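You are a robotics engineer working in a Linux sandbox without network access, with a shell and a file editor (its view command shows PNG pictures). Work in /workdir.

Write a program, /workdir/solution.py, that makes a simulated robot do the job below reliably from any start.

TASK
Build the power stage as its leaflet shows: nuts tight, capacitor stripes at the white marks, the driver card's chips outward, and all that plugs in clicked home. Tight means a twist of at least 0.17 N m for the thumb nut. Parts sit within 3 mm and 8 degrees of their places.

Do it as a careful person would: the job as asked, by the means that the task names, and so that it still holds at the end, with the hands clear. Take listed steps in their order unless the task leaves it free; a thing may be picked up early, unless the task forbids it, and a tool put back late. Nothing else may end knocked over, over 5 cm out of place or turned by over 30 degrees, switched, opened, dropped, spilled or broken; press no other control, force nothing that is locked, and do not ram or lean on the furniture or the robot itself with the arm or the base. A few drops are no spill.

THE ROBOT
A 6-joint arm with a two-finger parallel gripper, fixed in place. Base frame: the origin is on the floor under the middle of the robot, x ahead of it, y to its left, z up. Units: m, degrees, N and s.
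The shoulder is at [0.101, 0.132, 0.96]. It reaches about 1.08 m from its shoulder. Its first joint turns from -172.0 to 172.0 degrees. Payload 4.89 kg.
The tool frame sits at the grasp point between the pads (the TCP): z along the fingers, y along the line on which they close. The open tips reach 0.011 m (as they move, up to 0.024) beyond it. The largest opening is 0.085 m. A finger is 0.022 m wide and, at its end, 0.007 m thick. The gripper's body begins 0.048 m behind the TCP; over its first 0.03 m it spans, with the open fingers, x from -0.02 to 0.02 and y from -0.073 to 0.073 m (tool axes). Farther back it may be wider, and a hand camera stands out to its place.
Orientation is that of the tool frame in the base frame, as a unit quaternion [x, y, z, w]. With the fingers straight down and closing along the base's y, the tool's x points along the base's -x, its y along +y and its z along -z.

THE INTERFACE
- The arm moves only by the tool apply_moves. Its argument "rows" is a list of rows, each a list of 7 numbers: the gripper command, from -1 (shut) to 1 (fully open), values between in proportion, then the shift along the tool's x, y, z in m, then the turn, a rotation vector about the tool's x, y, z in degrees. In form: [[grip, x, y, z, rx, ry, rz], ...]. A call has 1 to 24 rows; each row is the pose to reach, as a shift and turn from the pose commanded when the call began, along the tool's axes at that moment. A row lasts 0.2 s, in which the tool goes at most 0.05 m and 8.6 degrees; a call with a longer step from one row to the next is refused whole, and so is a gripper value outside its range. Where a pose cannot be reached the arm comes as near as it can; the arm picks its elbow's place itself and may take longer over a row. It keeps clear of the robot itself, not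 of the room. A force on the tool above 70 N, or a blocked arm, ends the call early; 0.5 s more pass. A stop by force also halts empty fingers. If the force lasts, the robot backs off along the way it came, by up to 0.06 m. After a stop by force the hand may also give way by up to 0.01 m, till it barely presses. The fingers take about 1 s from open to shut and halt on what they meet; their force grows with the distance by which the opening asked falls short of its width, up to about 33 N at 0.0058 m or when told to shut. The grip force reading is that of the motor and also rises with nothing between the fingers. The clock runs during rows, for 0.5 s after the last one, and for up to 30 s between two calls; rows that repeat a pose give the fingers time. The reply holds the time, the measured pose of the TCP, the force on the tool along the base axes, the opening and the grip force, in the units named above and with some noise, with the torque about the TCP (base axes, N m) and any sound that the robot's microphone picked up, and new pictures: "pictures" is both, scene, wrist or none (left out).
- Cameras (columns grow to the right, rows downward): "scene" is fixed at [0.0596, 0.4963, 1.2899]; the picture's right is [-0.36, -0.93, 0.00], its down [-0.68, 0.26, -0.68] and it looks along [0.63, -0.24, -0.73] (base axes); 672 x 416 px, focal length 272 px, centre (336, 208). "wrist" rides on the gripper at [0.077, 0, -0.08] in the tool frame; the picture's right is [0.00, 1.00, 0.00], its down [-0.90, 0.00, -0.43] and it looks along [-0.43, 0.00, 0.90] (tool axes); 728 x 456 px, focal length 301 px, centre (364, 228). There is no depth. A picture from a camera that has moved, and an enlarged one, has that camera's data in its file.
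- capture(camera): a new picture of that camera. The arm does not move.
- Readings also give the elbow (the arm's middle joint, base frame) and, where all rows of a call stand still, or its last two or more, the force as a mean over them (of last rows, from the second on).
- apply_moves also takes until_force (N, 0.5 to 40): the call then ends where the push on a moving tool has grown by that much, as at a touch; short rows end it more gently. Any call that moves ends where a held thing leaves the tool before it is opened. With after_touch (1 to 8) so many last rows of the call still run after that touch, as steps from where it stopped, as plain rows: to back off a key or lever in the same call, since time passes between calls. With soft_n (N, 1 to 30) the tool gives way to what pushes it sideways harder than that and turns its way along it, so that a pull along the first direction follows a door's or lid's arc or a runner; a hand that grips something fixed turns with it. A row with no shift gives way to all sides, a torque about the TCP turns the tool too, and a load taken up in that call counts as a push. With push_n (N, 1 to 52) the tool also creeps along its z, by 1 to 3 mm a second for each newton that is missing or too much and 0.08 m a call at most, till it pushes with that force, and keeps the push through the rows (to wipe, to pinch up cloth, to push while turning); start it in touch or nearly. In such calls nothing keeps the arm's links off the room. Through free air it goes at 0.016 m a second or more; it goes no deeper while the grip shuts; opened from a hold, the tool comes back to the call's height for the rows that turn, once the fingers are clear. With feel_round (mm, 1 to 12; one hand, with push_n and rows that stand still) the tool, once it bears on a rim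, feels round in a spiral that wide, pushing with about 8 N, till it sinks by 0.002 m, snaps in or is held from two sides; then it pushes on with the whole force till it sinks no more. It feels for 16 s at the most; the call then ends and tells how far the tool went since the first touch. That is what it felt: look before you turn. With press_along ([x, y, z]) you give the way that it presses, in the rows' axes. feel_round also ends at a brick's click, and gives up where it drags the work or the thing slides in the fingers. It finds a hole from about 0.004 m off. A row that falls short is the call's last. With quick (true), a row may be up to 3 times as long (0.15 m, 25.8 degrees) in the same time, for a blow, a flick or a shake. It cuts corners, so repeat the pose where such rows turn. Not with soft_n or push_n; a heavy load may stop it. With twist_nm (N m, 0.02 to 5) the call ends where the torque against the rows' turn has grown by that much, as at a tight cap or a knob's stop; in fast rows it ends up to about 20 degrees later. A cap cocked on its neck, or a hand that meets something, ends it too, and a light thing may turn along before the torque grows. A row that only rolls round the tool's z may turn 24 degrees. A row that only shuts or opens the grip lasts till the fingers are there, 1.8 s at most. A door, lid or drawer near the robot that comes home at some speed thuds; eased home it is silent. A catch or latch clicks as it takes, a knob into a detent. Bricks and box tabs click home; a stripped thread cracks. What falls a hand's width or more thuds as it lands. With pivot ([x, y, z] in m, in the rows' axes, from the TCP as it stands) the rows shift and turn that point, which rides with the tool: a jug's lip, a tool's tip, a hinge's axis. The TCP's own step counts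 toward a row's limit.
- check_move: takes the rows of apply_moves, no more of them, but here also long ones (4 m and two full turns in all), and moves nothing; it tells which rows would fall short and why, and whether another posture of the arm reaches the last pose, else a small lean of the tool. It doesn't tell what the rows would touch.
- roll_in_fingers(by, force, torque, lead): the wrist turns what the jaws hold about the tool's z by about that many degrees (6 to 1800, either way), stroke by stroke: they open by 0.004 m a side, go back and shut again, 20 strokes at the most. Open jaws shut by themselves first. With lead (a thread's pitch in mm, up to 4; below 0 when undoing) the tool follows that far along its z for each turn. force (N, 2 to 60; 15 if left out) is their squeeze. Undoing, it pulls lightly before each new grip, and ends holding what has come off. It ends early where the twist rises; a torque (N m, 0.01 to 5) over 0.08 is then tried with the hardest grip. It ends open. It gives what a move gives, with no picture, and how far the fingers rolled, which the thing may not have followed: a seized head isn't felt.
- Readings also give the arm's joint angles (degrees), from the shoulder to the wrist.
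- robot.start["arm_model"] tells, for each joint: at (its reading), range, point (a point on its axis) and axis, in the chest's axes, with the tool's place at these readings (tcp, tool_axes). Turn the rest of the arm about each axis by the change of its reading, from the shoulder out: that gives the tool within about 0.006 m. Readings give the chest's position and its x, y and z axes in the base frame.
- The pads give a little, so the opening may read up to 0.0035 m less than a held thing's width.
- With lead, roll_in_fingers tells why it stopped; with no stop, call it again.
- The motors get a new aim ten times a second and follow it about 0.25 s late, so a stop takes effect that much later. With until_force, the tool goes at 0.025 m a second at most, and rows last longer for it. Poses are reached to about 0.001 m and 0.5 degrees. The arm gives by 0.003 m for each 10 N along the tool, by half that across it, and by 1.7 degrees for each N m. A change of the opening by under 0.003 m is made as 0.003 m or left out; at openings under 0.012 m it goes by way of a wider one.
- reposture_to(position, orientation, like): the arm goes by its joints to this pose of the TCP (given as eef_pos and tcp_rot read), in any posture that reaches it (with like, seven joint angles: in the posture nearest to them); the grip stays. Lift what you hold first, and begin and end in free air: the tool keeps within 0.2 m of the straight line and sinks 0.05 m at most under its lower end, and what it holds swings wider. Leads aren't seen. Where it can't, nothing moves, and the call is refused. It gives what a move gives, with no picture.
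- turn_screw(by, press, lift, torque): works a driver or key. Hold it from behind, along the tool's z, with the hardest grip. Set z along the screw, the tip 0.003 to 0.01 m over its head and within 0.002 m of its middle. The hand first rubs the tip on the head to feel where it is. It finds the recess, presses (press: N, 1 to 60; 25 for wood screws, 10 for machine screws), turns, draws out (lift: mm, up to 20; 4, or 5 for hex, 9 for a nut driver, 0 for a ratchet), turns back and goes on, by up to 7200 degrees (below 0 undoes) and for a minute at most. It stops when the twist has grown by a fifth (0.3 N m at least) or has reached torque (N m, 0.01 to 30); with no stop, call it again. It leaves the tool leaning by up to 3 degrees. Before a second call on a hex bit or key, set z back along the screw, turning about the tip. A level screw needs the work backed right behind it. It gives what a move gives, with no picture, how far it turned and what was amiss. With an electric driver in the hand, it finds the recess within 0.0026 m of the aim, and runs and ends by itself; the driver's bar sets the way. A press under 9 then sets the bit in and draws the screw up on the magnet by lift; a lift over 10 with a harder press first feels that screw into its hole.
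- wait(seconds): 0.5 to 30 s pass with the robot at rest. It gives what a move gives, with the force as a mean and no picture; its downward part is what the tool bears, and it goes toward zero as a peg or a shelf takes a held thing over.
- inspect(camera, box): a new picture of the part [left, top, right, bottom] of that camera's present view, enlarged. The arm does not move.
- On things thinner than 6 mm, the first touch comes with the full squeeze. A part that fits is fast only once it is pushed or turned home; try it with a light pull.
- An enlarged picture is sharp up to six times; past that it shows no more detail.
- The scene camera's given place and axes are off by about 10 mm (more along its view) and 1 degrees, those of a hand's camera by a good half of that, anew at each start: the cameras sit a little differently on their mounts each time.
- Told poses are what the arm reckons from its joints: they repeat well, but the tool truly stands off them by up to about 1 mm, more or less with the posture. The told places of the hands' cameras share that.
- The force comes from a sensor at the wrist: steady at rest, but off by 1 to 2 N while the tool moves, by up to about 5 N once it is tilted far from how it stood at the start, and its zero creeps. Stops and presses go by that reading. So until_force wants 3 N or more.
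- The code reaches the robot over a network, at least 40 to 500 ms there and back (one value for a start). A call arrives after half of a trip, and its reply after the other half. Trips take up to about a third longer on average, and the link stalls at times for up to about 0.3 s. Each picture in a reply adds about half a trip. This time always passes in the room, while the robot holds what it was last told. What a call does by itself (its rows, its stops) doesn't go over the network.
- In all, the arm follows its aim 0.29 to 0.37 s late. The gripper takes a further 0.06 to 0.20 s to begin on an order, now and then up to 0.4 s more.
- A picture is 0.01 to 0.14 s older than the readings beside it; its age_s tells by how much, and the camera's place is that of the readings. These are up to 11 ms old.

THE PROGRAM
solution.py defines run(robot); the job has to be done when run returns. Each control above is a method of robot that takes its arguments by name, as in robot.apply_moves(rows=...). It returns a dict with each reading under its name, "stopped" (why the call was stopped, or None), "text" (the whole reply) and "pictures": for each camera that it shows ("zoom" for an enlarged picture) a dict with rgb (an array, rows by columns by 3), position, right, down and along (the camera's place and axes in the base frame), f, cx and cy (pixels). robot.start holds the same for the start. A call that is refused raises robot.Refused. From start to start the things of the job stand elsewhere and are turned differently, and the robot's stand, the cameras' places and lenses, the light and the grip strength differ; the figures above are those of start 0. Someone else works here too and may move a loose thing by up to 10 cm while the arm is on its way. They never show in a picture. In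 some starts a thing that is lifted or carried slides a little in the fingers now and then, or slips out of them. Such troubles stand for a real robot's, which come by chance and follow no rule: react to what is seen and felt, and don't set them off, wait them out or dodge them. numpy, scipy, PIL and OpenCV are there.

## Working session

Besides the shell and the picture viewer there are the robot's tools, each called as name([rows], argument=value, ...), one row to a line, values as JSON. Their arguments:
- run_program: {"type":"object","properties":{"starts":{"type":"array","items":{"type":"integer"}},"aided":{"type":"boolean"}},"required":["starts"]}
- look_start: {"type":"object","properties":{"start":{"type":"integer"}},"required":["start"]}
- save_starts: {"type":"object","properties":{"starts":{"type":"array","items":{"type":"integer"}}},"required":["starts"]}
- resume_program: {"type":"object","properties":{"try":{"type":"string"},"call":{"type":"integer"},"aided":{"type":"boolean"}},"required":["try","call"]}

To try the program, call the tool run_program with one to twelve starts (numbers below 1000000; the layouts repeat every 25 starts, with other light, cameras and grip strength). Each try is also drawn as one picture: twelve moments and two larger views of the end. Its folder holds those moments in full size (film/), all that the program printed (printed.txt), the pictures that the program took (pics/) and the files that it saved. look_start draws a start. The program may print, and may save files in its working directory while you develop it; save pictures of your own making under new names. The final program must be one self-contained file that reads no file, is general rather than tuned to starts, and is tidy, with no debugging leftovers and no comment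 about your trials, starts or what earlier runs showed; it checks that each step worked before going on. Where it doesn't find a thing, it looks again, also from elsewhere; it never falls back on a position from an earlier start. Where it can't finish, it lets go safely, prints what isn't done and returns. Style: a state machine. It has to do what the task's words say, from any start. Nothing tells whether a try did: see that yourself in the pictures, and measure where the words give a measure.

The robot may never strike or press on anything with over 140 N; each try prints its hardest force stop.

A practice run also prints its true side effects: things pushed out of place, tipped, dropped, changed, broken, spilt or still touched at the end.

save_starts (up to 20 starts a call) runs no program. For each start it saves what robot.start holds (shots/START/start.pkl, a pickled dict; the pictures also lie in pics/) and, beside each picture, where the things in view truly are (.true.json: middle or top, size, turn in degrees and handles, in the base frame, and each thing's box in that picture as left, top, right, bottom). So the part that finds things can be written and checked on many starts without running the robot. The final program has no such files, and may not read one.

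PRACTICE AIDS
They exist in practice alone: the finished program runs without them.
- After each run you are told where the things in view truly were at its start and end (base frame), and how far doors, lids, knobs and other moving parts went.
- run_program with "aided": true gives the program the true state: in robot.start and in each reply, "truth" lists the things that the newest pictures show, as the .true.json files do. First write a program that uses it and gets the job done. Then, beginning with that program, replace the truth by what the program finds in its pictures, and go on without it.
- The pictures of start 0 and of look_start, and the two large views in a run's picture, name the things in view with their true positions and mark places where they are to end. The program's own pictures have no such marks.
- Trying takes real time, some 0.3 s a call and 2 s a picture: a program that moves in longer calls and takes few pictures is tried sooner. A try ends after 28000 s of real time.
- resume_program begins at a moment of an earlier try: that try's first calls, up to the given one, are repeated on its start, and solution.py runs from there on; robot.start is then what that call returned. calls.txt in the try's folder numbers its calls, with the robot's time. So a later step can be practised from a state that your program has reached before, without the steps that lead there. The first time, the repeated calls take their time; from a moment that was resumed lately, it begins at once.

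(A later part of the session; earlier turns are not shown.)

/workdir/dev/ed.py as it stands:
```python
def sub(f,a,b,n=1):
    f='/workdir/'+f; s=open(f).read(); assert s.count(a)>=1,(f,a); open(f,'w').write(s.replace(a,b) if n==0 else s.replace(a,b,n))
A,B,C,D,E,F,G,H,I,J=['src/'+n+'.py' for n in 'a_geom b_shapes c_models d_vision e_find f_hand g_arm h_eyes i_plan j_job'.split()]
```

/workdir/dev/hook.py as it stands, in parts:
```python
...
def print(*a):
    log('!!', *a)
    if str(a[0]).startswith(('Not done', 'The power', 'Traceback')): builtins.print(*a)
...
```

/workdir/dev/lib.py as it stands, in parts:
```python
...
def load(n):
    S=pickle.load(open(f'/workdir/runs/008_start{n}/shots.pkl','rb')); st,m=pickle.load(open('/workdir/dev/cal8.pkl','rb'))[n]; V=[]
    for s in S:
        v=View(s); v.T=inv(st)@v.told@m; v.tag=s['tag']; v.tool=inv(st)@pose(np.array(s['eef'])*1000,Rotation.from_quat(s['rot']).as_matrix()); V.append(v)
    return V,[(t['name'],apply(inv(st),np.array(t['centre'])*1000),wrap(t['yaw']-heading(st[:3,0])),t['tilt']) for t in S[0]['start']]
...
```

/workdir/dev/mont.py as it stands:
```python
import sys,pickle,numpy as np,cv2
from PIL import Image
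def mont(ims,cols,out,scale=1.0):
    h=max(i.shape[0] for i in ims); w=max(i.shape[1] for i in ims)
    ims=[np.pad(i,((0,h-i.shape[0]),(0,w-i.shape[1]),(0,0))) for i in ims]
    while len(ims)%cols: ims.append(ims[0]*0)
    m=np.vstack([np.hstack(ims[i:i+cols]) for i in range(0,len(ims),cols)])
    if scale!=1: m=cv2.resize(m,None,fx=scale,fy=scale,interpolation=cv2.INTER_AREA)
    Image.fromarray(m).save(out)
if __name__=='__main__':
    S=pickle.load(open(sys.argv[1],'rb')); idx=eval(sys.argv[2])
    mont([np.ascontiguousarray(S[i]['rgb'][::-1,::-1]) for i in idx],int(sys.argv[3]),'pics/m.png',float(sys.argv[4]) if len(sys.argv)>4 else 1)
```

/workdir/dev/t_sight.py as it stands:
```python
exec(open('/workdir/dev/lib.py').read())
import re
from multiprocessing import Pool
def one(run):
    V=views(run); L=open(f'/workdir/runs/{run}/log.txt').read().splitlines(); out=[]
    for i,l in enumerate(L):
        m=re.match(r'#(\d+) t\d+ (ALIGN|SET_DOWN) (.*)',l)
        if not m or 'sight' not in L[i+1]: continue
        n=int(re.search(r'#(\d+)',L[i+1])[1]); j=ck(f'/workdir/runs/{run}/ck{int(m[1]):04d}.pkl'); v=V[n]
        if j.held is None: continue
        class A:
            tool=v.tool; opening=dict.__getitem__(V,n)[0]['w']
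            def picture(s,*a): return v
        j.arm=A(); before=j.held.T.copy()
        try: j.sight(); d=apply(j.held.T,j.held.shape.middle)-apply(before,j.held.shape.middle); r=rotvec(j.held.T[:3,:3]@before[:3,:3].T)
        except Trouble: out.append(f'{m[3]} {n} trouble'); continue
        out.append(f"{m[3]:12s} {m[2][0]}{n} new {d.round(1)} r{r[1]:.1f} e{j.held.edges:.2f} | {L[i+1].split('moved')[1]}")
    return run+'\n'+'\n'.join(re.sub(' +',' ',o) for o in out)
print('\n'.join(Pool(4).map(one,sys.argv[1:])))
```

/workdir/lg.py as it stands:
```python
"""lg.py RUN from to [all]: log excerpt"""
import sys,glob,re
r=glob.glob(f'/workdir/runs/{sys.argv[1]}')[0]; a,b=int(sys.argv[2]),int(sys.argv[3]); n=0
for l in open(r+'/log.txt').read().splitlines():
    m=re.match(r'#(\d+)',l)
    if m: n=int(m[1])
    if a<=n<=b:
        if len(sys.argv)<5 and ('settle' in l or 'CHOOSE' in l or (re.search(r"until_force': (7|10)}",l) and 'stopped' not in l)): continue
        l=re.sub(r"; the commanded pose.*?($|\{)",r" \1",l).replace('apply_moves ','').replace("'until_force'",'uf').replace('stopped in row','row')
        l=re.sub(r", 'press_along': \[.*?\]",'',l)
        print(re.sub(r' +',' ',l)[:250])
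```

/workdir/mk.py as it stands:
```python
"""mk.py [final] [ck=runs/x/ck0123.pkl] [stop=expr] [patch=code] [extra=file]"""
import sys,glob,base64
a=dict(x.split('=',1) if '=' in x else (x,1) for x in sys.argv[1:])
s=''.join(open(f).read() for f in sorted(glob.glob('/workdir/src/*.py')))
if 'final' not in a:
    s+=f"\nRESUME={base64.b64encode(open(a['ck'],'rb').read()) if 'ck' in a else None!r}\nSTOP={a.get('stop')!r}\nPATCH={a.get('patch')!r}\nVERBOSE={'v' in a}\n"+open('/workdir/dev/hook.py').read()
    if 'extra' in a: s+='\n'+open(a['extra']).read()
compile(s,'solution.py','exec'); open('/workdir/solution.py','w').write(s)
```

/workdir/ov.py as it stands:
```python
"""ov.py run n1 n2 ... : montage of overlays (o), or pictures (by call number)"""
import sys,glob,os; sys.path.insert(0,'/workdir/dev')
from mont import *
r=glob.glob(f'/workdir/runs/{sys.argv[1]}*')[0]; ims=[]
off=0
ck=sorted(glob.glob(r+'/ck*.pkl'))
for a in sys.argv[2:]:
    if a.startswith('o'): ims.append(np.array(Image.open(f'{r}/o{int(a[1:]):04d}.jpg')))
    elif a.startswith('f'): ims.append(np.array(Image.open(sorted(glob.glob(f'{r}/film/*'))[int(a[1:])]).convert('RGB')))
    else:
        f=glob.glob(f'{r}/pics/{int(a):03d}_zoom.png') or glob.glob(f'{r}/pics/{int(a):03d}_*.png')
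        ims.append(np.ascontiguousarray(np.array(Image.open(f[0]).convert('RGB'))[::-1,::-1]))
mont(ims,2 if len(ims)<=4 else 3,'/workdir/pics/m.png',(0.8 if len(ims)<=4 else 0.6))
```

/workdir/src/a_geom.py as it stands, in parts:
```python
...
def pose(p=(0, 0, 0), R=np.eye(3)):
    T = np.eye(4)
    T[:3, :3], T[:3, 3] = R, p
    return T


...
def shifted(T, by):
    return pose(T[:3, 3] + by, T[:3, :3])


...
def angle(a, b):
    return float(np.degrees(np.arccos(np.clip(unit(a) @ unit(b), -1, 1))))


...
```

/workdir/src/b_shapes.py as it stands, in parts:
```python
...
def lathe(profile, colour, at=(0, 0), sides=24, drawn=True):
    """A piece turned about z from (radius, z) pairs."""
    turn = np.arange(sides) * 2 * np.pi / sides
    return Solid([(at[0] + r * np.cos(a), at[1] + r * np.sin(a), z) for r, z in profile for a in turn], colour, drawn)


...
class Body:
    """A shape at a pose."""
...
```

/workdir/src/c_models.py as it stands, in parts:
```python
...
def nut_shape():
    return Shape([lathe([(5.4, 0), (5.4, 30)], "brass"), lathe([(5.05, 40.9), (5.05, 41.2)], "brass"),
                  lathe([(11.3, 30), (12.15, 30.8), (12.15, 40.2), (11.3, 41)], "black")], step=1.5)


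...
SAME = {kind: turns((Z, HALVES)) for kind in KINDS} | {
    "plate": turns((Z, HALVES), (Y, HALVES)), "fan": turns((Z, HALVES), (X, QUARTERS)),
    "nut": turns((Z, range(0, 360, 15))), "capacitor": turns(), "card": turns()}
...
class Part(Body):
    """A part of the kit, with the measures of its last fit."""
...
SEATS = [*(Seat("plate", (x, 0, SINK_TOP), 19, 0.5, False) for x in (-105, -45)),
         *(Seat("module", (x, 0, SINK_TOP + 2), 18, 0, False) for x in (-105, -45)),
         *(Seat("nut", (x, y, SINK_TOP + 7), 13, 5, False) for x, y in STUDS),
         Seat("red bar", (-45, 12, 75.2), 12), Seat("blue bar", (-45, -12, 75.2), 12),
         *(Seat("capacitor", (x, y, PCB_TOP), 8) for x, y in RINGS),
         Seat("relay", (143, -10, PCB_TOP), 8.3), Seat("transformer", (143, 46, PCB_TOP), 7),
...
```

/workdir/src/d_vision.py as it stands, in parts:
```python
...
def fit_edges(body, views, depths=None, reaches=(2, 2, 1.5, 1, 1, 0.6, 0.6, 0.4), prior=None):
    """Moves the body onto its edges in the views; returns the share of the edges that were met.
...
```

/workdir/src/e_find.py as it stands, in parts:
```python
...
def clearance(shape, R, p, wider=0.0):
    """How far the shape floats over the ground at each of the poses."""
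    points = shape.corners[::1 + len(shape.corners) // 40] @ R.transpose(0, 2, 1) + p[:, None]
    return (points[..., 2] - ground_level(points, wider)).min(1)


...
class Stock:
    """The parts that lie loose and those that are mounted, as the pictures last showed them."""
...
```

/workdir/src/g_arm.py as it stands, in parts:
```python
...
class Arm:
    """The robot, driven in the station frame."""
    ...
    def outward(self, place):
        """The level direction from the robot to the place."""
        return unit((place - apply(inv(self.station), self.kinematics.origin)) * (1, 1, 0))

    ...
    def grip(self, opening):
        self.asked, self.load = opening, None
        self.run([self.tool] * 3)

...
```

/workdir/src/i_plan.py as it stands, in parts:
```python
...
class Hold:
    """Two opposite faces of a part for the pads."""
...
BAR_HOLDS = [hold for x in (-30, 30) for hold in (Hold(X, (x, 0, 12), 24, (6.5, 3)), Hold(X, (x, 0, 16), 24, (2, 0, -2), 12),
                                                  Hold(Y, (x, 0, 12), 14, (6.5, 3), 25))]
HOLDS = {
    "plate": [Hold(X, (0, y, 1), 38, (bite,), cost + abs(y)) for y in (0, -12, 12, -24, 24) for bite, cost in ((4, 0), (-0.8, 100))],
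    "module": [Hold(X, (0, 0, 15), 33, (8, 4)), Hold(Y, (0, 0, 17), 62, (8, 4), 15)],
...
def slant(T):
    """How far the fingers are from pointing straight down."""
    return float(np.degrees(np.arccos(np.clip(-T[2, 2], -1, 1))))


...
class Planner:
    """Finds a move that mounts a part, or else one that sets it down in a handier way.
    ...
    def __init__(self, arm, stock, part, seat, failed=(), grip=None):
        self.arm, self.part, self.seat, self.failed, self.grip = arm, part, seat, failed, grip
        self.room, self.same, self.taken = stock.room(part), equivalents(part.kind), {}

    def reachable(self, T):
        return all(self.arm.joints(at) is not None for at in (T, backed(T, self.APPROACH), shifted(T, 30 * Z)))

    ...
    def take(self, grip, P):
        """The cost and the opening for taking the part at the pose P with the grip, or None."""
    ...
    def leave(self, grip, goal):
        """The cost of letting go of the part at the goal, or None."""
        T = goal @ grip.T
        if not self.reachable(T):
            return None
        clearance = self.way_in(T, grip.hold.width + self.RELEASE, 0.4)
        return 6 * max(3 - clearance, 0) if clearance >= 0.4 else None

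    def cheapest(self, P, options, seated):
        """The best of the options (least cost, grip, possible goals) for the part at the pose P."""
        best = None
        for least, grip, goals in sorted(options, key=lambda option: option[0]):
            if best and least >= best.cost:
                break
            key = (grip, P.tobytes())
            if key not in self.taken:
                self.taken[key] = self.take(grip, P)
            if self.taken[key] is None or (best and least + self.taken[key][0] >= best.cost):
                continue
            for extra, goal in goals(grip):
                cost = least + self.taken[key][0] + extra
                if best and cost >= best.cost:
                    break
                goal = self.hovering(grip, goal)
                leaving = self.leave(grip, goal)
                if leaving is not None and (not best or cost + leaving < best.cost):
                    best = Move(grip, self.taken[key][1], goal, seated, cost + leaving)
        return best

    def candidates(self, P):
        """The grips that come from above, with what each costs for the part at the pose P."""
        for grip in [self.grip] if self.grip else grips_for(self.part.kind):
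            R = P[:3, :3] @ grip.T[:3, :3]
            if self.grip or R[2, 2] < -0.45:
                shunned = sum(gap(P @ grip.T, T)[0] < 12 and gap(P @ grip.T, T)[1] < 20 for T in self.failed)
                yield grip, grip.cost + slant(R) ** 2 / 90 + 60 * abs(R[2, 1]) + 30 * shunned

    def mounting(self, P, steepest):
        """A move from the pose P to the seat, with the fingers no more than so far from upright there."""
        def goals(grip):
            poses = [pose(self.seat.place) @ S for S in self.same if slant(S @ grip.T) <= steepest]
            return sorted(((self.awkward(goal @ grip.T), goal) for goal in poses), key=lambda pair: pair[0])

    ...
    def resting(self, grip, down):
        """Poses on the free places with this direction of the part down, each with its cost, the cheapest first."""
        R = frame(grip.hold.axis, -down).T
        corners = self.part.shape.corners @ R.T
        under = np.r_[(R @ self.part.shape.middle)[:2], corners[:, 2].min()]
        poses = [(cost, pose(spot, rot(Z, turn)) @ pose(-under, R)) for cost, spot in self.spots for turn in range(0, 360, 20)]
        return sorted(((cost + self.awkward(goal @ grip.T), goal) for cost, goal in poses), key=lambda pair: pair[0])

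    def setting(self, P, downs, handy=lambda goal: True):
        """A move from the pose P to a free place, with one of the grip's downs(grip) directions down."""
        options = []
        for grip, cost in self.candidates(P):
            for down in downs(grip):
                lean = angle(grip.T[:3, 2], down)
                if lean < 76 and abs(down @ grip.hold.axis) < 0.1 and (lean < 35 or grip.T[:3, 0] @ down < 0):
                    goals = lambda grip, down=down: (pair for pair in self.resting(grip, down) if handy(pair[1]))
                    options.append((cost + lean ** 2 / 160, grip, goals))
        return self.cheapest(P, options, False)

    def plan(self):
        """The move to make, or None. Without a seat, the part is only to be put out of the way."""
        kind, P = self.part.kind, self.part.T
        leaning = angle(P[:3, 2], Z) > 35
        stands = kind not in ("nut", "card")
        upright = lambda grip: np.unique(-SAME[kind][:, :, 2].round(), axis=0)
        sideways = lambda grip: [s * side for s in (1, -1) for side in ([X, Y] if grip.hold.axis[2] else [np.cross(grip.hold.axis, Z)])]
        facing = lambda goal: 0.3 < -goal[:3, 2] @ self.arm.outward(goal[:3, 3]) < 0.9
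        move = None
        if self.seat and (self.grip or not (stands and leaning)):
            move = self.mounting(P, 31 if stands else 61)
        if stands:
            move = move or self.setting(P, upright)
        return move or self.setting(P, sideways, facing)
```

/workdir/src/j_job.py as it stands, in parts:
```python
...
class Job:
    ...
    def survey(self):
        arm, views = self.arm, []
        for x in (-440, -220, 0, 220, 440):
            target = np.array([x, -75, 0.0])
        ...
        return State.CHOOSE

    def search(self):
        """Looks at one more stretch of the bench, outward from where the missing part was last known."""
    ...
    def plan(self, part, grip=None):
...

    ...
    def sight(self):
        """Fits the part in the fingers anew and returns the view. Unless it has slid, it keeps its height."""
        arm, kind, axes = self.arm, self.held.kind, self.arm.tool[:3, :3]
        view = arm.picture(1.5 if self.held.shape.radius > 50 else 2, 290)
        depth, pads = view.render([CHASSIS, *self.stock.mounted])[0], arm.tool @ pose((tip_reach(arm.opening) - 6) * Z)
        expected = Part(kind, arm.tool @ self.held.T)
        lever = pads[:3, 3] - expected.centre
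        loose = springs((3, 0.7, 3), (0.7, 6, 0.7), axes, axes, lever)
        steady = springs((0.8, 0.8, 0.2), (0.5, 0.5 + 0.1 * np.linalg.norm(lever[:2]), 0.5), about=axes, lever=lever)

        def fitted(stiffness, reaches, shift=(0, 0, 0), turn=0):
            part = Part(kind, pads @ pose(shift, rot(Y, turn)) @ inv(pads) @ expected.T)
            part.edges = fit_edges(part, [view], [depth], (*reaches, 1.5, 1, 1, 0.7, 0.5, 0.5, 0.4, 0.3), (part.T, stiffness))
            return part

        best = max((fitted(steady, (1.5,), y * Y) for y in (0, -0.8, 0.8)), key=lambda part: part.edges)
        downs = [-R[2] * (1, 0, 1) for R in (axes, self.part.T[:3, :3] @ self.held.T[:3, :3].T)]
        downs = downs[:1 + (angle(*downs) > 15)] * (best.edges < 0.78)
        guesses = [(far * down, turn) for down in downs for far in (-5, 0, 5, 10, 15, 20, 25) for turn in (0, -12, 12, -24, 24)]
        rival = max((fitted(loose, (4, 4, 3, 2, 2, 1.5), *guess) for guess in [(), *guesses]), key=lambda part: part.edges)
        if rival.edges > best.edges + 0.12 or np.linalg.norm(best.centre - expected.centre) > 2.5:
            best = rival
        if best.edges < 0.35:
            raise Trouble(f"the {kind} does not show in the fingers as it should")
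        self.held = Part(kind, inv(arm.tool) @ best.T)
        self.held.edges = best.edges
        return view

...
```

View /workdir/pics/m.png

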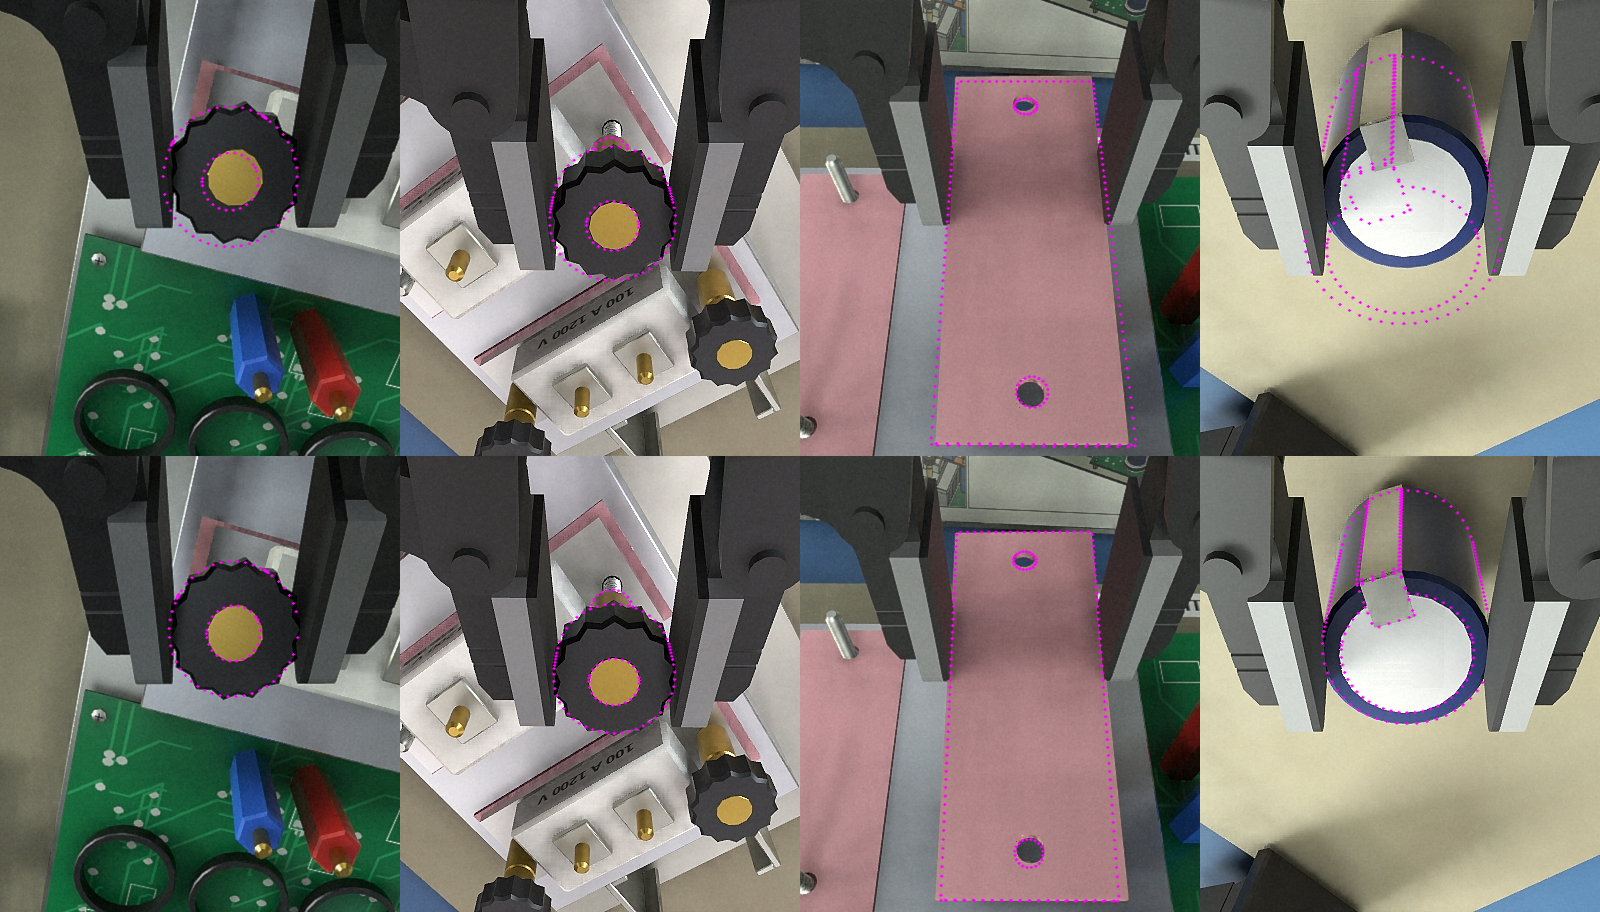

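```bash
cd /workdir; python3 - <<'E'
exec(open('/workdir/dev/ed.py').read())
sub(C,'lathe([(11.3, 30), (12.15, 30.8), (12.15, 40.2), (11.3, 41)], "black")','lathe([(11, 30), (11.85, 30.8), (11.85, 40.2), (11, 41)], "black")')
s=open('/workdir/'+J).read()
a=s.index('        best = max((fitted(steady'); b=s.index('        if best.edges < 0.35:')
s=s[:a]+'''        def roughly(part):
            return fit_edges(Body(part.shape, part.T), [view], [depth], (1,), (part.T, steady))

        best = max((fitted(steady, (1.5,), y * Y) for y in (0, -0.8, 0.8)), key=lambda part: part.edges)
        rival = fitted(loose, (4, 4, 3, 2, 2, 1.5))
        if rival.edges > best.edges + 0.12 or np.linalg.norm(best.centre - expected.centre) > 2.5:
            best = rival
        if best.edges < 0.78:
            downs = [-R[2] * (1, 0, 1) for R in (axes, self.part.T[:3, :3] @ self.held.T[:3, :3].T)]
            rival = max((fitted(loose, (4, 4, 3, 2, 2, 1.5), far * down, turn) for down in downs[:1 + (angle(*downs) > 15)]
                         for far in range(-5, 26, 5) for turn in range(-24, 25, 12)), key=lambda part: part.edges)
            if rival.edges > best.edges + 0.1 and roughly(rival) > roughly(best) + 0.1:
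                best = rival
'''+s[b:]
open('/workdir/'+J,'w').write(s)
E
cat > dev/f_sight.py <<'E'
import re
for l in open('/tmp/o.txt'):
    m=re.search(r'new \[(.*?)\] r(\S+) e(\S+)',l)
    if not m: print(l.strip()); continue
    d=[float(x) for x in m[1].split()]
    if max(map(abs,d))>1.9 or abs(float(m[2]))>4 or float(m[3])<0.62: print(l.strip())
E
sed -i "s/if not m or 'sight' not in L\[i+1\]: continue/if m and 'sight' not in L[i+1] and i+2<len(L): L[i+1]=L[i+2]\n        if not m or 'sight' not in L[i+1]: continue/; s/Pool(4)/Pool(2)/" dev/t_sight.py
time python3 dev/t_sight.py 022_start{2,3,5,7,8,9,10,12,14,15} > /tmp/o.txt; python3 dev/f_sight.py; grep -h "^nut" /tmp/o.txt | awk '{print $0}' | cut -c1-60 | paste - - | head -30
```

```text
022_start2
022_start3
red bar A311 new [-0.1 0.3 2.2] r0.0 e0.93 | [-0.12 0.27 2.23] r[-0.35 0.02 0.28] e0.93
relay A534 new [1.1 0.2 3.2] r-0.0 e0.83 | [0.39 0.21 4.1 ] r[-0.04 0.07 0.06] e0.87
022_start5
module A77 new [ 0.4 -1.1 3.8] r0.1 e0.77 | [ 0.44 -1.08 3.9 ] r[-0.19 -0.4 0.04] e0.77
module A102 new [-1.1 -1.1 3.1] r0.7 e0.80 | [-1.25 -1.12 3.55] r[-0.26 0.02 0.02] e0.80
transformer A535 new [-0.5 -0.5 2.4] r-0.1 e0.89 | [-0.54 -0.48 2.39] r[ 0.13 -0.11 -0.05] e0.89
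022_start7
plate A56 new [ 2.2 0.1 -1. ] r-1.0 e0.80 | [ 2.23 0.12 -0.99] r[-0.09 -1.03 -0.15] e0.80
capacitor S316 new [ 0.1 -0.2 0.2] r-0.3 e0.59 | [ 0.15 -0.24 0.2 ] r[ 0.02 -0.33 -0.01] e0.59
022_start8
022_start9
022_start10
022_start12
022_start14
022_start15
module A100 new [ 1.2 -0.3 0.1] r-0.1 e0.52 | [ 0.69 -0.24 2.74] r[ 0.11 0.15 -0.23] e0.76
capacitor S362 new [-18.9 -1.2 8.6] r0.5 e0.78 | [ 0.08 -1.36 5.25] r[-0.33 21.69 0.51] e0.63
capacitor S365 new [-1.1 0. -1.3] r-0.1 e0.61 | [-1.09 0.05 -1.26] r[ 0.01 -0.11 0.14] e0.61
nut A121 new [-0.1 0.4 -0. ] r0.0 e0.80 | [0.04 0.2 0. ] r[ 	nut A153 new [ 0. 0.8 -0. ] r-0.0 e0.85 | [0.04 0.79 0. ] r[
nut A188 new [-0. 0.6 -0. ] r-0.0 e0.87 | [-0.07 0.86 -0.03]	nut S221 new [ 0.1 1.1 -0.1] r-0.3 e0.98 | [ 0.02 1.09 -0.09
nut A239 new [-0.4 1.2 -0.6] r-0.1 e0.85 | [-0.38 1.54 -0.62	nut A137 new [-0.6 0.2 -0. ] r0.0 e0.70 | [-0.53 1.17 -0.03]
nut A171 new [-0.5 0.6 -0. ] r0.0 e0.67 | [-0.36 0.65 -0.02]	nut A206 new [-0.3 -0.9 -0.4] r0.0 e0.81 | [-0.37 -0.72 -0.4
nut A239 new [-0.1 0. 0.3] r-0.1 e0.89 | [-0.15 0.17 0.37] r	nut A245 new [-0.1 -0.3 0.2] r-0.1 e0.89 | [-0.15 -0.32 0.4 
nut A251 new [ 0.1 0.3 -0.2] r0.0 e0.91 | [ 0.02 0.2 -0.1 ] 	nut A278 new [-0.1 0.2 -0.2] r-0.1 e0.85 | [-0.13 -0.06 -0.2
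nut A126 new [-0.6 -0.7 -0. ] r0.0 e0.90 | [-0.52 -0.61 -0.0	nut A159 new [-0.1 -0.4 -0. ] r-0.0 e0.93 | [-0.1 -0.72 -0.0
nut A193 new [-0.1 -0.5 -0.1] r-0.0 e0.86 | [-0.05 -0.25 -0.	nut A226 new [ 0.8 -0.1 0.3] r0.3 e0.90 | [ 0.56 -0.13 0.65]
nut A132 new [-0.3 0.1 -0. ] r0.1 e0.94 | [-0.35 0.03 -0.01]	nut A166 new [-0.1 -0.4 -0.1] r-0.0 e0.85 | [-0.07 -0.27 -0.
nut A200 new [-0.1 -0.6 -0.2] r-0.1 e0.88 | [-0.12 -0.8 -0.2	nut A233 new [-1.1 -0.1 0.3] r-1.4 e0.98 | [-0.83 -0.11 0.26
nut A121 new [-0.5 0.6 -0. ] r-0.0 e0.74 | [-0.58 -0.04 -0.0	nut A157 new [-0.2 -1.1 -0.3] r-0.1 e0.77 | [-0.19 -1.08 -0.
nut A191 new [ 0. -0.5 0.1] r-0.1 e0.88 | [ 0.04 -0.56 0.07]	nut A228 new [ 0.3 -0.8 0.5] r0.1 e0.93 | [ 0.3 -0.64 0.48] 
nut A122 new [-0.1 0.2 -0. ] r0.1 e0.96 | [-0.11 0.31 -0. ] 	nut A156 new [0. 0.4 0.1] r-0.1 e0.79 | [0.09 0.6 0.15] r[ 0
nut A191 new [-0.6 -1. -0.9] r0.0 e0.80 | [-0.41 -0.6 -0.68]	nut A224 new [-0. -0. -0.] r-0.0 e0.87 | [-0.01 -0.03 -0. ] 
nut A135 new [-0.4 0.1 -0. ] r0.0 e0.92 | [-0.32 0.1 -0.01] 	nut A168 new [-0.2 -0.1 -0. ] r0.0 e0.77 | [-0.13 -0.04 0. ]
nut A201 new [-0.3 -0.4 -0.5] r0.1 e0.82 | [-0.23 -0.18 -0.3	nut A235 new [-0.4 -0. -0.7] r-0.1 e0.83 | [-0.4 0.08 -0.65]
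nut A118 new [ 0. -0.2 0. ] r-0.0 e0.94 | [0.01 0.03 0.02] r	nut A152 new [ 0.1 -0.6 0.2] r-0.0 e0.88 | [ 0.12 -0.72 0.15
nut A186 new [-0.3 -0.7 -0.6] r0.0 e0.80 | [-0.32 -0.77 -0.5	nut A222 new [-0. -1. 0.] r-0.1 e0.85 | [-0. -0.6 0.02] r[ 0
nut A123 new [0.1 0.5 0.1] r-0.1 e0.83 | [0.13 0.79 0.21] r[	nut A156 new [0.4 0.8 0.5] r-0.0 e0.80 | [0.33 0.51 0.38] r[
nut A189 new [ 0.1 -0.1 0.1] r-0.0 e0.90 | [ 0.08 -0.2 0.09]	nut A221 new [-0.4 0.2 -0.4] r0.0 e0.88 | [-0.35 0.35 -0.4 ]
nut A122 new [-0.2 -0.4 -0. ] r0.0 e0.98 | [-0.18 -0.35 -0. 	nut A155 new [-0.2 -0.5 -0. ] r0.0 e0.85 | [-0.19 -0.36 -0.0
nut A188 new [-0.3 -0.5 -0.4] r0.0 e0.81 | [-0.48 -0.58 -0.5	nut A221 new [ 0.8 -0.7 -0.4] r0.6 e1.00 | [-0.01 -0.8 0.22]
real	2m7.530s
user	3m35.310s
sys	0m1.663s
```

```bash
cd /workdir; python3 - <<'E'
exec(open('/workdir/dev/ed.py').read())
sub(J,'if rival.edges > best.edges + 0.1 and roughly(rival) > roughly(best) + 0.1:','if rival.edges + roughly(rival) > best.edges + roughly(best) + 0.24:')
E
time python3 dev/t_sight.py 022_start{3,15,7,8} > /tmp/o.txt; python3 dev/f_sight.py;  python3 lg.py 022_start3 232 262 | cut -c1-170; python3 ov.py 022_start3 o0235 o0237 o0239 o0241
```

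```text
022_start3
red bar A311 new [-0.1 0.3 2.2] r0.0 e0.93 | [-0.12 0.27 2.23] r[-0.35 0.02 0.28] e0.93
relay A534 new [1.1 0.2 3.2] r-0.0 e0.83 | [0.39 0.21 4.1 ] r[-0.04 0.07 0.06] e0.87
022_start15
module A100 new [ 0.7 -0.2 2.7] r0.1 e0.76 | [ 0.69 -0.24 2.74] r[ 0.11 0.15 -0.23] e0.76
capacitor S362 new [-18.9 -1.2 8.6] r0.5 e0.78 | [ 0.08 -1.36 5.25] r[-0.33 21.69 0.51] e0.63
capacitor S365 new [-1.1 0. -1.3] r-0.1 e0.61 | [-1.09 0.05 -1.26] r[ 0.01 -0.11 0.14] e0.61
022_start7
plate A56 new [ 2.2 0.1 -1. ] r-1.0 e0.80 | [ 2.23 0.12 -0.99] r[-0.09 -1.03 -0.15] e0.80
capacitor S316 new [ 0.1 -0.2 0.2] r-0.3 e0.59 | [ 0.15 -0.24 0.2 ] r[ 0.02 -0.33 -0.01] e0.59
022_start8
#237 t1000 ALIGN nut
 sight #239 moved [-0.15 0.17 0.37] r[ 0.02 -0.11 -0.03] e0.91
 offset [0. 0. 0.]
 sight #241 moved [0. 0. 0.] r[0. 0. 0.] e0.91
!! ALIGN: the nut does not show in the fingers as it should
#241 t1006 RECOVER nut
 #243 {uf: 25} p[-43.29 25.88 133.16] F[-1.55 1.28 -0.3 ] w24.8 
#243 t1010 ALIGN nut
 sight #245 moved [-0.15 -0.32 0.4 ] r[ 0.01 -0.09 -0.01] e0.93
 offset [0. 0. 0.]
 sight #247 moved [0. 0. 0.] r[0. 0. 0.] e0.93
!! ALIGN: the nut does not show in the fingers as it should
#247 t1014 RECOVER nut
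 #249 {uf: 25} p[-42.73 25.17 133.36] F[-1.55 1.13 -0.6 ] w24.8 
#249 t1017 ALIGN nut
 sight #251 moved [ 0.02 0.2 -0.1 ] r[-0.04 0.02 0.06] e0.91
 offset [0. 0. 0.]
 sight #253 moved [0. 0. 0.] r[0. 0. 0.] e0.91
!! ALIGN: the nut does not show in the fingers as it should
#253 t1021 RECOVER nut
 #255 {uf: 25} p[-43.58 25.03 132.66] F[-1.77 0.64 0. ] w24.5 
#255 t1024 PUT_ASIDE nut
 #257 {uf: 4} p[-240.09 -75.02 38.66] F[-0.99 0.57 0.5 ] w24.5 row 22: F was asked 
 let go at [-240.02 -105.9 3.52] r[-43.75 51.23 89.79]
#259 t1036 SEARCH nut
 transformer [236. -2. 22.] 95; card [310. 61. 26.] 3; capacitor [ 239. -164. 17.] 90; capacitor [ 397. -121. 14.] 89; capacitor [409. -35. 15.] 90; red bar [ 115. -125. 
real	0m58.747s
user	1m38.913s
sys	0m1.514s
Traceback (most recent call last):
  File "/workdir/ov.py", line 8, in <module>
    if a.startswith('o'): ims.append(np.array(Image.open(f'{r}/o{int(a[1:]):04d}.jpg')))
                                              ~~~~~~~~~~^^^^^^^^^^^^^^^^^^^^^^^^^^^^^^
FileNotFoundError: [Errno 2] No such file or directory: '/workdir/runs/022_start3/o0235.jpg'
```

```bash
cd /workdir; cat dev/t_plan.py; grep -n "no way\|LOCATE\|relay \[" runs/023_start15/log.txt | head -30 | cut -c1-200; ls runs/023_start15/*.pkl | head -12
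```

```text
exec(open('/workdir/dev/lib.py').read())
from multiprocessing import Pool
class R: pass
def job(n):
    S,st,th=pickle.load(open(f'runs/009_start{n}/survey.pkl','rb')); f=f'dev/stock{n}.pkl'; k=Stock()
    if not os.path.exists(f):
        k.update([mkview(s) for s in S]); pickle.dump([(p.kind,p.T) for p in k.loose],open(f,'wb'))
    k.loose=[Part(*a) for a in pickle.load(open(f,'rb'))]
    for p in k.loose: p.T=shifted(p.T,-Z*clearance(p.shape,p.T[None,:3,:3],p.T[None,:3,3])[0]*(p.kind not in ('plate','red bar','blue bar')))
    r=R(); r.start=pickle.load(open(f'shots/{n}/start.pkl','rb')); arm=Arm(r); arm.station=st; txt=f'--{n}\n'
    for seat in SEATS:
        p=[p for p in k.loose if p.kind==seat.kind][0]; txt+=f'{p.kind[:6]}({angle(p.T[:3,2],Z):.0f})'
        for it in range(4):
            t=time.time()
            m=Planner(arm,k,p,seat,[]).plan()
            if not m: txt+=f' FAIL{p.centre.round()}'; break
            txt+=f' {slant(p.T@m.grip.T):.0f}>{slant(m.goal@m.grip.T):.0f} c{m.cost:.0f}'+(f' t{time.time()-t:.0f}' if time.time()-t>2 else ''); p.T=m.goal
            if m.seated: break
        k.loose.remove(p); p.T=pose(seat.place); k.mounted.append(p); txt+='; '
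    return txt
if __name__=='__main__':
    with Pool(2) as P: print('\n'.join(P.map(job,eval(sys.argv[1]) if len(sys.argv)>1 else (1,2,4,6,8,9,11,14,18,19))))
6:    transformer [ 366. -221.   15.] 109; card [309.  61.  26.] 2; capacitor [ 247. -229.    7.] 89; capacitor [343.  10.  17.] 89; capacitor [303. -71.  17.] 90; module [-335. -110.   20.] 1; module
8:#20 t38 LOCATE relay
9:!! LOCATE: no way to take the relay
13:#26 t83 LOCATE relay
14:!! LOCATE: no way to take the relay
18:#32 t97 LOCATE relay
19:!! LOCATE: no way to take the relay
23:#38 t111 LOCATE relay
24:!! LOCATE: no way to take the relay
28:#44 t124 LOCATE relay
29:!! LOCATE: no way to take the relay
33:#50 t137 LOCATE relay
34:!! LOCATE: no way to take the relay
38:#56 t149 LOCATE relay
39:!! LOCATE: no way to take the relay
43:#62 t161 LOCATE relay
44:!! LOCATE: no way to take the relay
48:#68 t174 LOCATE relay
49:!! LOCATE: no way to take the relay
53:#74 t188 LOCATE relay
54:   relay [382.01  98.31  11.27] tilt 90.2 e0.94 c2.93 -> w30 o44 30>30 cost 58 goal [ 389.94 -132.36   11.  ]
66:#91 t224 LOCATE relay
67:   relay [ 374.42 -133.7    10.65] tilt 90.3 e1.00 c2.74 -> w28 o42 20>70 cost 55 goal [375. -90.   0.]
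79:#108 t258 LOCATE relay
80:   relay [374.67 -90.22  14.82] tilt 0.6 e0.95 c2.70 -> w28 o42 1>0 cost 1 goal [143. -10.  18.]
runs/023_start15/ck0010.pkl
runs/023_start15/ck0020.pkl
runs/023_start15/ck0024.pkl
runs/023_start15/ck0026.pkl
runs/023_start15/ck0030.pkl
runs/023_start15/ck0032.pkl
runs/023_start15/ck0036.pkl
runs/023_start15/ck0038.pkl
runs/023_start15/ck0042.pkl
runs/023_start15/ck0044.pkl
runs/023_start15/ck0048.pkl
runs/023_start15/ck0050.pkl
```

```bash
cd /workdir; python3 - <<'E'
exec(open('/workdir/dev/ed.py').read())
sub(I,'poses = [pose(self.seat.place) @ S for S in self.same if slant(S @ grip.T) <= steepest]','poses = [pose(self.seat.place) @ S for S in self.same if slant(S @ grip.T) <= steepest and (S @ grip.T)[2, 0] > -0.55]')
E
time python3 dev/t_plan.py | cut -c1-900; python3 mk.py
```

```text
--1
plate(1) 1>0 c9; plate(2) 2>0 c10; module(1) 1>0 c0; module(1) 1>0 c1; nut(78) 18>60 c60; nut(76) 16>60 c55; nut(76) 26>50 c62; nut(99) 39>60 c102; red ba(1) 1>0 c8; blue b(3) 3>0 c8; capaci(93) 23>70 c47 0>0 c0; capaci(87) 28>60 c46 0>0 c0; capaci(0) 0>0 c0; relay(91) 21>70 c50 0>0 c0; transf(1) 1>0 c1; card(2) 10>10 c13; fan(89) 1>0 c11 0>0 c6 0>0 c6 0>0 c6; 
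--2
plate(0) 0>0 c9; plate(2) 2>0 c10; module(1) 1>0 c0; module(1) 1>0 c1; nut(3) 3>0 c0; nut(5) 5>0 c0; nut(90) 1>0 c13 31>60 c119; nut(56) 37>20 c37; red ba(92) 32>60 c77 0>0 c8; blue b(2) 2>0 c9; capaci(88) 28>60 c44 0>0 c0; capaci(95) 26>70 c46 0>0 c0; capaci(88) 39>50 c39 0>0 c0; relay(91) 21>70 c47 0>0 c0; transf(93) 33>60 c38 0>0 c0; card(3) 3>0 c5; fan(90) 0>0 c7 0>0 c6 0>0 c6 0>0 c6; 
--4
plate(0) 0>0 c9; plate(0) 0>0 c9; module(1) 1>0 c1; module(0) 0>0 c0; nut(1) 1>0 c0; nut(79) 12>0 c8 30>60 c82; nut(78) 2>10 c8 30>60 c71; nut(74) 23>60 c120; red ba(1) 1>0 c8; blue b(2) 2>0 c8; capaci(92) 22>70 c45 0>0 c0; capaci(93) 25>70 c74 0>0 c0; capaci(1) 1>0 c0; relay(91) 21>70 c50 0>0 c0; transf(139) 39>10 c33 30>60 c36 0>0 c0; card(1) 1>0 c4; fan(86) 16>70 c48 0>0 c6 0>0 c6 0>0 c6; 
--6
plate(1) 1>0 c9; plate(1) 1>0 c9; module(1) 1>0 c1; module(0) 0>0 c0; nut(2) 2>0 c0; nut(77) 28>50 c70; nut(78) 24>60 c118; nut(78) 2>10 c6 30>60 c72; red ba(2) 2>0 c9; blue b(104) 46>60 c98 0>0 c8; capaci(88) 18>70 c43 0>0 c0; capaci(0) 0>0 c0; capaci(89) 29>60 c39 0>0 c0; relay(92) 22>70 c49 0>0 c0; transf(92) 32>60 c38 0>0 c0; card(1) 1>0 c3; fan(101) 14>0 c17 0>0 c6 0>0 c6 0>0 c6; 
--8
plate(1) 1>0 c9; plate(1) 11>10 c19; module(0) 0>0 c1; module(2) 2>0 c2; nut(3) 3>0 c0; nut(78) 19>60 c68; nut(75) 17>60 c79; nut(81) 2>10 c7 30>60 c72; red ba(2) 2>0 c9; blue b(1) 1>0 c9; capaci(90) 1>0 c7 30>60 c36 0>0 c0; capaci(91) 22>70 c88 0>0 c0; capaci(88) 25>70 c72 0>0 c0; relay(93) 31>70 c107 0>0 c0; transf(91) 31>60 c40 0>0 c0; card(2) 10>10 c14; fan(90) 1>0 c9 0>0 c6 0>0 c6 0>0 c6; 
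--9
plate(1) 1>0 c9; plate(2) 2>0 c10; module(0) 0>0 c0; module(1) 1>0 c2; nut(1) 1>0 c0; nut(78) 29>50 c66; nut(77) 20>60 c83; nut(78) 28>50 c62; red ba(1) 1>0 c8; blue b(92) 32>60 c76 0>0 c8; capaci(91) 31>60 c43 0>0 c0; capaci(87) 19>70 c63 0>0 c0; capaci(88) 38>50 c38 0>0 c0; relay(90) 1>0 c10 20>70 c46 0>0 c0; transf(91) 31>60 c50 0>0 c0; card(3) 3>0 c6; fan(91) 1>0 c8 0>0 c6 0>0 c6 0>0 c6; 
--11
plate(1) 1>0 c9; plate(1) 11>10 c23; module(0) 0>0 c0; module(0) 0>0 c0; nut(1) 1>0 c0; nut(1) 1>0 c0; nut(73) 13>60 c56; nut(79) 29>50 c62; red ba(1) 1>0 c8; blue b(2) 2>0 c9; capaci(89) 31>60 c54 0>0 c0; capaci(91) 21>70 c46 0>0 c0; capaci(92) 22>70 c44 0>0 c0; relay(88) 12>10 c19 30>60 c52 0>0 c0; transf(95) 25>70 c43 0>0 c0; card(2) 2>0 c5; fan(90) 0>0 c7 0>0 c6 0>0 c6 0>0 c6; 
--14
plate(2) 2>0 c9; plate(2) 2>0 c22; module(0) 0>0 c0; module(0) 0>0 c0; nut(80) 30>50 c64; nut(79) 21>60 c104; nut(77) 27>50 c59; nut(76) 26>50 c54; red ba(1) 1>0 c9; blue b(3) 3>0 c9; capaci(89) 29>60 c40 0>0 c0; capaci(1) 1>0 c0; capaci(89) 19>70 c41 0>0 c0; relay(92) 22>70 c49 0>0 c0; transf(92) 22>70 c91 0>0 c0; card(3) 3>0 c5; fan(90) 2>0 c12 0>0 c6 0>0 c6 0>0 c6; 
--18
plate(1) 1>0 c9; plate(1) 1>0 c10; module(1) 1>0 c1; module(0) 0>0 c0; nut(78) 18>60 c66; nut(79) 3>10 c14 30>60 c70; nut(86) 26>60 c70; nut(78) 29>50 c58; red ba(116) FAIL[ 116. -141.   12.]; blue b(2) 2>0 c8; capaci(88) 28>60 c36 0>0 c0; capaci(90) 30>60 c42 0>0 c0; capaci(90) 20>70 c41 0>0 c0; relay(90) 2>0 c8 0>0 c5 0>0 c5 0>0 c5; transf(93) 33>60 c39 0>0 c0; card(2) 2>0 c4; fan(90) 1>0 c7 0>0 c6 0>0 c6 0>0 c6; 
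--19
plate(1) 1>0 c9; plate(1) 1>0 c10; module(0) 0>0 c0; module(1) 1>0 c1; nut(1) 1>0 c0; nut(78) 21>60 c113; nut(76) 26>50 c54; nut(70) 40>30 c65; red ba(1) 1>0 c8; blue b(1) 1>0 c8; capaci(76) 16>60 c32 0>0 c0; capaci(90) 4>0 c9 30>60 c37 0>0 c0; capaci(90) 30>60 c37 0>0 c0; relay(93) 23>70 c53 0>0 c0; transf(94) 4>0 c3 30>60 c36 0>0 c0; card(2) 11>10 c14; fan(90) 1>0 c11 0>0 c6 0>0 c6 0>0 c6; 
real	0m45.200s
user	1m15.663s
sys	0m1.215s
```

```bash
cd /workdir; sed -i 's/p.T=m.goal$/p.T=max((m.goal@S for S in equivalents(p.kind)),key=lambda T:round(T[2,2],3))/' dev/t_plan.py; grep -n "p.T=max" dev/t_plan.py | cut -c1-60; cat > dev/t_x.py <<'E'
exec(open('/workdir/dev/lib.py').read())
class R: pass
n=18
S,st,th=pickle.load(open(f'runs/009_start{n}/survey.pkl','rb')); k=Stock()
k.loose=[Part(*a) for a in pickle.load(open(f'dev/stock{n}.pkl','rb'))]
r=R(); r.start=pickle.load(open(f'shots/{n}/start.pkl','rb')); arm=Arm(r); arm.station=st
k.loose=[p for p in k.loose if p.kind in('relay','transformer','card','fan')]
p=[p for p in k.loose if p.kind=='relay'][0]; p.T=shifted(p.T,-Z*clearance(p.shape,p.T[None,:3,:3],p.T[None,:3,3])[0]); seat=SEATS[13]
for it in range(3):
    print(p.T.round(2))
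    P=Planner(arm,k,p,seat,[]); m=P.plan(); print(slant(p.T@m.grip.T),slant(m.goal@m.grip.T),m.cost,m.grip.hold.width)
    if it==1:
        for g,c in P.candidates(p.T):
            lean=angle(g.T[:3,2],-Z)
            if lean<76 and abs(g.hold.axis[2])<.1 and g.T[2,0]>0: print(g.hold.width,round(lean),round(slant(p.T@g.T)),g.cost,P.reachable(p.T@g.T),P.take(g,p.T),sum(P.leave(g,goal) is not None for _,goal in P.resting(g,-Z)))
    p.T=m.goal
E
python3 dev/t_x.py
```

```text
17:            txt+=f' {slant(p.T@m.grip.T):.0f}>{slant(m.go
[[ -0.04   0.    -1.   310.32]
 [  1.     0.03  -0.04  93.62]
 [  0.03  -1.    -0.    11.47]
 [  0.     0.     0.     1.  ]]
1.5339999715406454 0.0 8.156172553521069 30
[[ -0.77   0.     0.64 290.25]
 [ -0.64   0.    -0.77  11.62]
 [  0.    -1.     0.    11.  ]
 [  0.     0.     0.     1.  ]]
0.0 0.0 4.606567224585004 30
28 30 60 0.0 True None 142
28 30 60 8.0 True None 147
28 30 60 16.0 True None 149
28 40 50 0.0 True None 116
28 40 50 8.0 True None 118
28 40 50 16.0 True None 119
28 50 40 0.0 True None 77
28 50 40 8.0 True None 81
28 50 40 16.0 True None 85
28 60 30 0.0 True None 51
28 60 30 8.0 True None 52
28 60 30 16.0 True None 53
28 70 20 0.0 True None 14
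28 70 20 8.0 True None 15
28 70 20 16.0 True None 16
[[ -0.77   0.     0.64 290.25]
 [ -0.64   0.    -0.77  11.62]
 [  0.    -1.     0.    11.  ]
 [  0.     0.     0.     1.  ]]
0.0 0.0 4.606567224585004 30
```

```bash
cd /workdir; python3 - <<'E'
exec(open('/workdir/dev/ed.py').read())
sub(I,'''Hold(Y, (x, 0, 12), 14, (6.5, 3), 25))]
''','''Hold(Y, (x, 0, 12), 14, (6.5, 3), 25))]
BAR_HOLDS += [Hold(Z, (x, 0, 1.5), 3, (2, 0), 30 + abs(x)) for x in (0, -57, 57)]
''')
sub(I,'''    def cheapest(self, P, options, seated):
        """The best of the options (least cost, grip, possible goals) for the part at the pose P."""''','''    def cheapest(self, P, options, seated, handy=lambda goal: True):
        """The best of the options (least cost, grip, possible goals) that brings the part from the pose P to a handy goal."""''')
sub(I,'if leaving is not None and (not best or cost + leaving < best.cost):','if leaving is not None and (not best or cost + leaving < best.cost) and handy(goal):')
s=open('/workdir/'+I).read()
a=s.index('    def setting(self, P, downs')
s=s[:a]+'''    def setting(self, P, downs, handy=lambda goal: True):
        """A move from the pose P to a free place, with one of the grip's downs(grip) directions down."""
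        options = []
        for grip, cost in self.candidates(P):
            for down in downs(grip):
                lean = angle(grip.T[:3, 2], down)
                if lean < 76 and abs(down @ grip.hold.axis) < 0.1 and (lean < 35 or grip.T[:3, 0] @ down < 0):
                    options.append((cost + lean ** 2 / 160, grip, lambda grip, down=down: self.resting(grip, down)))
        return self.cheapest(P, options, False, handy)

    def forward(self, P):
        """A move from the pose P that mounts the part or stands it upright, or None."""
        stands = self.part.kind not in ("nut", "card")
        upright = np.unique(-SAME[self.part.kind][:, :, 2].round(), axis=0)
        move = None
        if self.seat and (self.grip or not stands or min(angle(P[:3, :3] @ down, -Z) for down in upright) < 35):
            move = self.mounting(P, 31 if stands else 61)
        return move or (self.setting(P, lambda grip: upright) if stands else None)

    def plan(self):
        """The move to make, or None. Without a seat, the part is only to be put out of the way."""
        ahead, verdicts = Planner(self.arm, self.stock, self.part, self.seat), {}

        def handy(goal):
            if not 0.3 < -goal[:3, 2] @ self.arm.outward(goal[:3, 3]) < 0.9:
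                return False
            if self.seat and len(verdicts) < 25 and goal.tobytes() not in verdicts:
                verdicts[goal.tobytes()] = ahead.forward(goal) is not None
            return verdicts.get(goal.tobytes(), True)

        sideways = lambda grip: [s * side for s in (1, -1) for side in ([X, Y] if grip.hold.axis[2] else [np.cross(grip.hold.axis, Z)])]
        return self.forward(self.part.T) or self.setting(self.part.T, sideways, handy)
'''
open('/workdir/'+I,'w').write(s)
sub(I,'self.arm, self.part, self.seat, self.failed, self.grip = arm, part, seat, failed, grip','self.arm, self.stock, self.part, self.seat, self.failed, self.grip = arm, stock, part, seat, failed, grip')
E
time python3 dev/t_plan.py | cut -c1-900 | tr ';' '\n' | grep -E "^--|FAIL| t[0-9]|c[0-9]+ .*c[0-9]+ .*c[0-9]+"
```

```text
--1
--2
 nut(90) 1>0 c13 t2 31>60 c119
--4
 transf(139) 39>10 c33 30>60 c36 0>0 c0
--6
--8
 capaci(90) 1>0 c7 30>60 c36 0>0 c0
--9
 relay(90) 1>0 c10 20>70 c46 0>0 c0
--11
 relay(88) 12>10 c19 30>60 c52 0>0 c0
--14
--18
 red ba(116) 26>0 c80 t3 30>60 c62 0>0 c8
 relay(90) 2>0 c9 20>70 c48 0>0 c0
--19
 capaci(90) 4>0 c9 30>60 c37 0>0 c0
 transf(94) 4>0 c3 30>60 c36 0>0 c0
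real	0m44.444s
user	1m10.230s
sys	0m0.844s
```

```bash
cd /workdir; python3 mk.py
```

```text
(no output)
```

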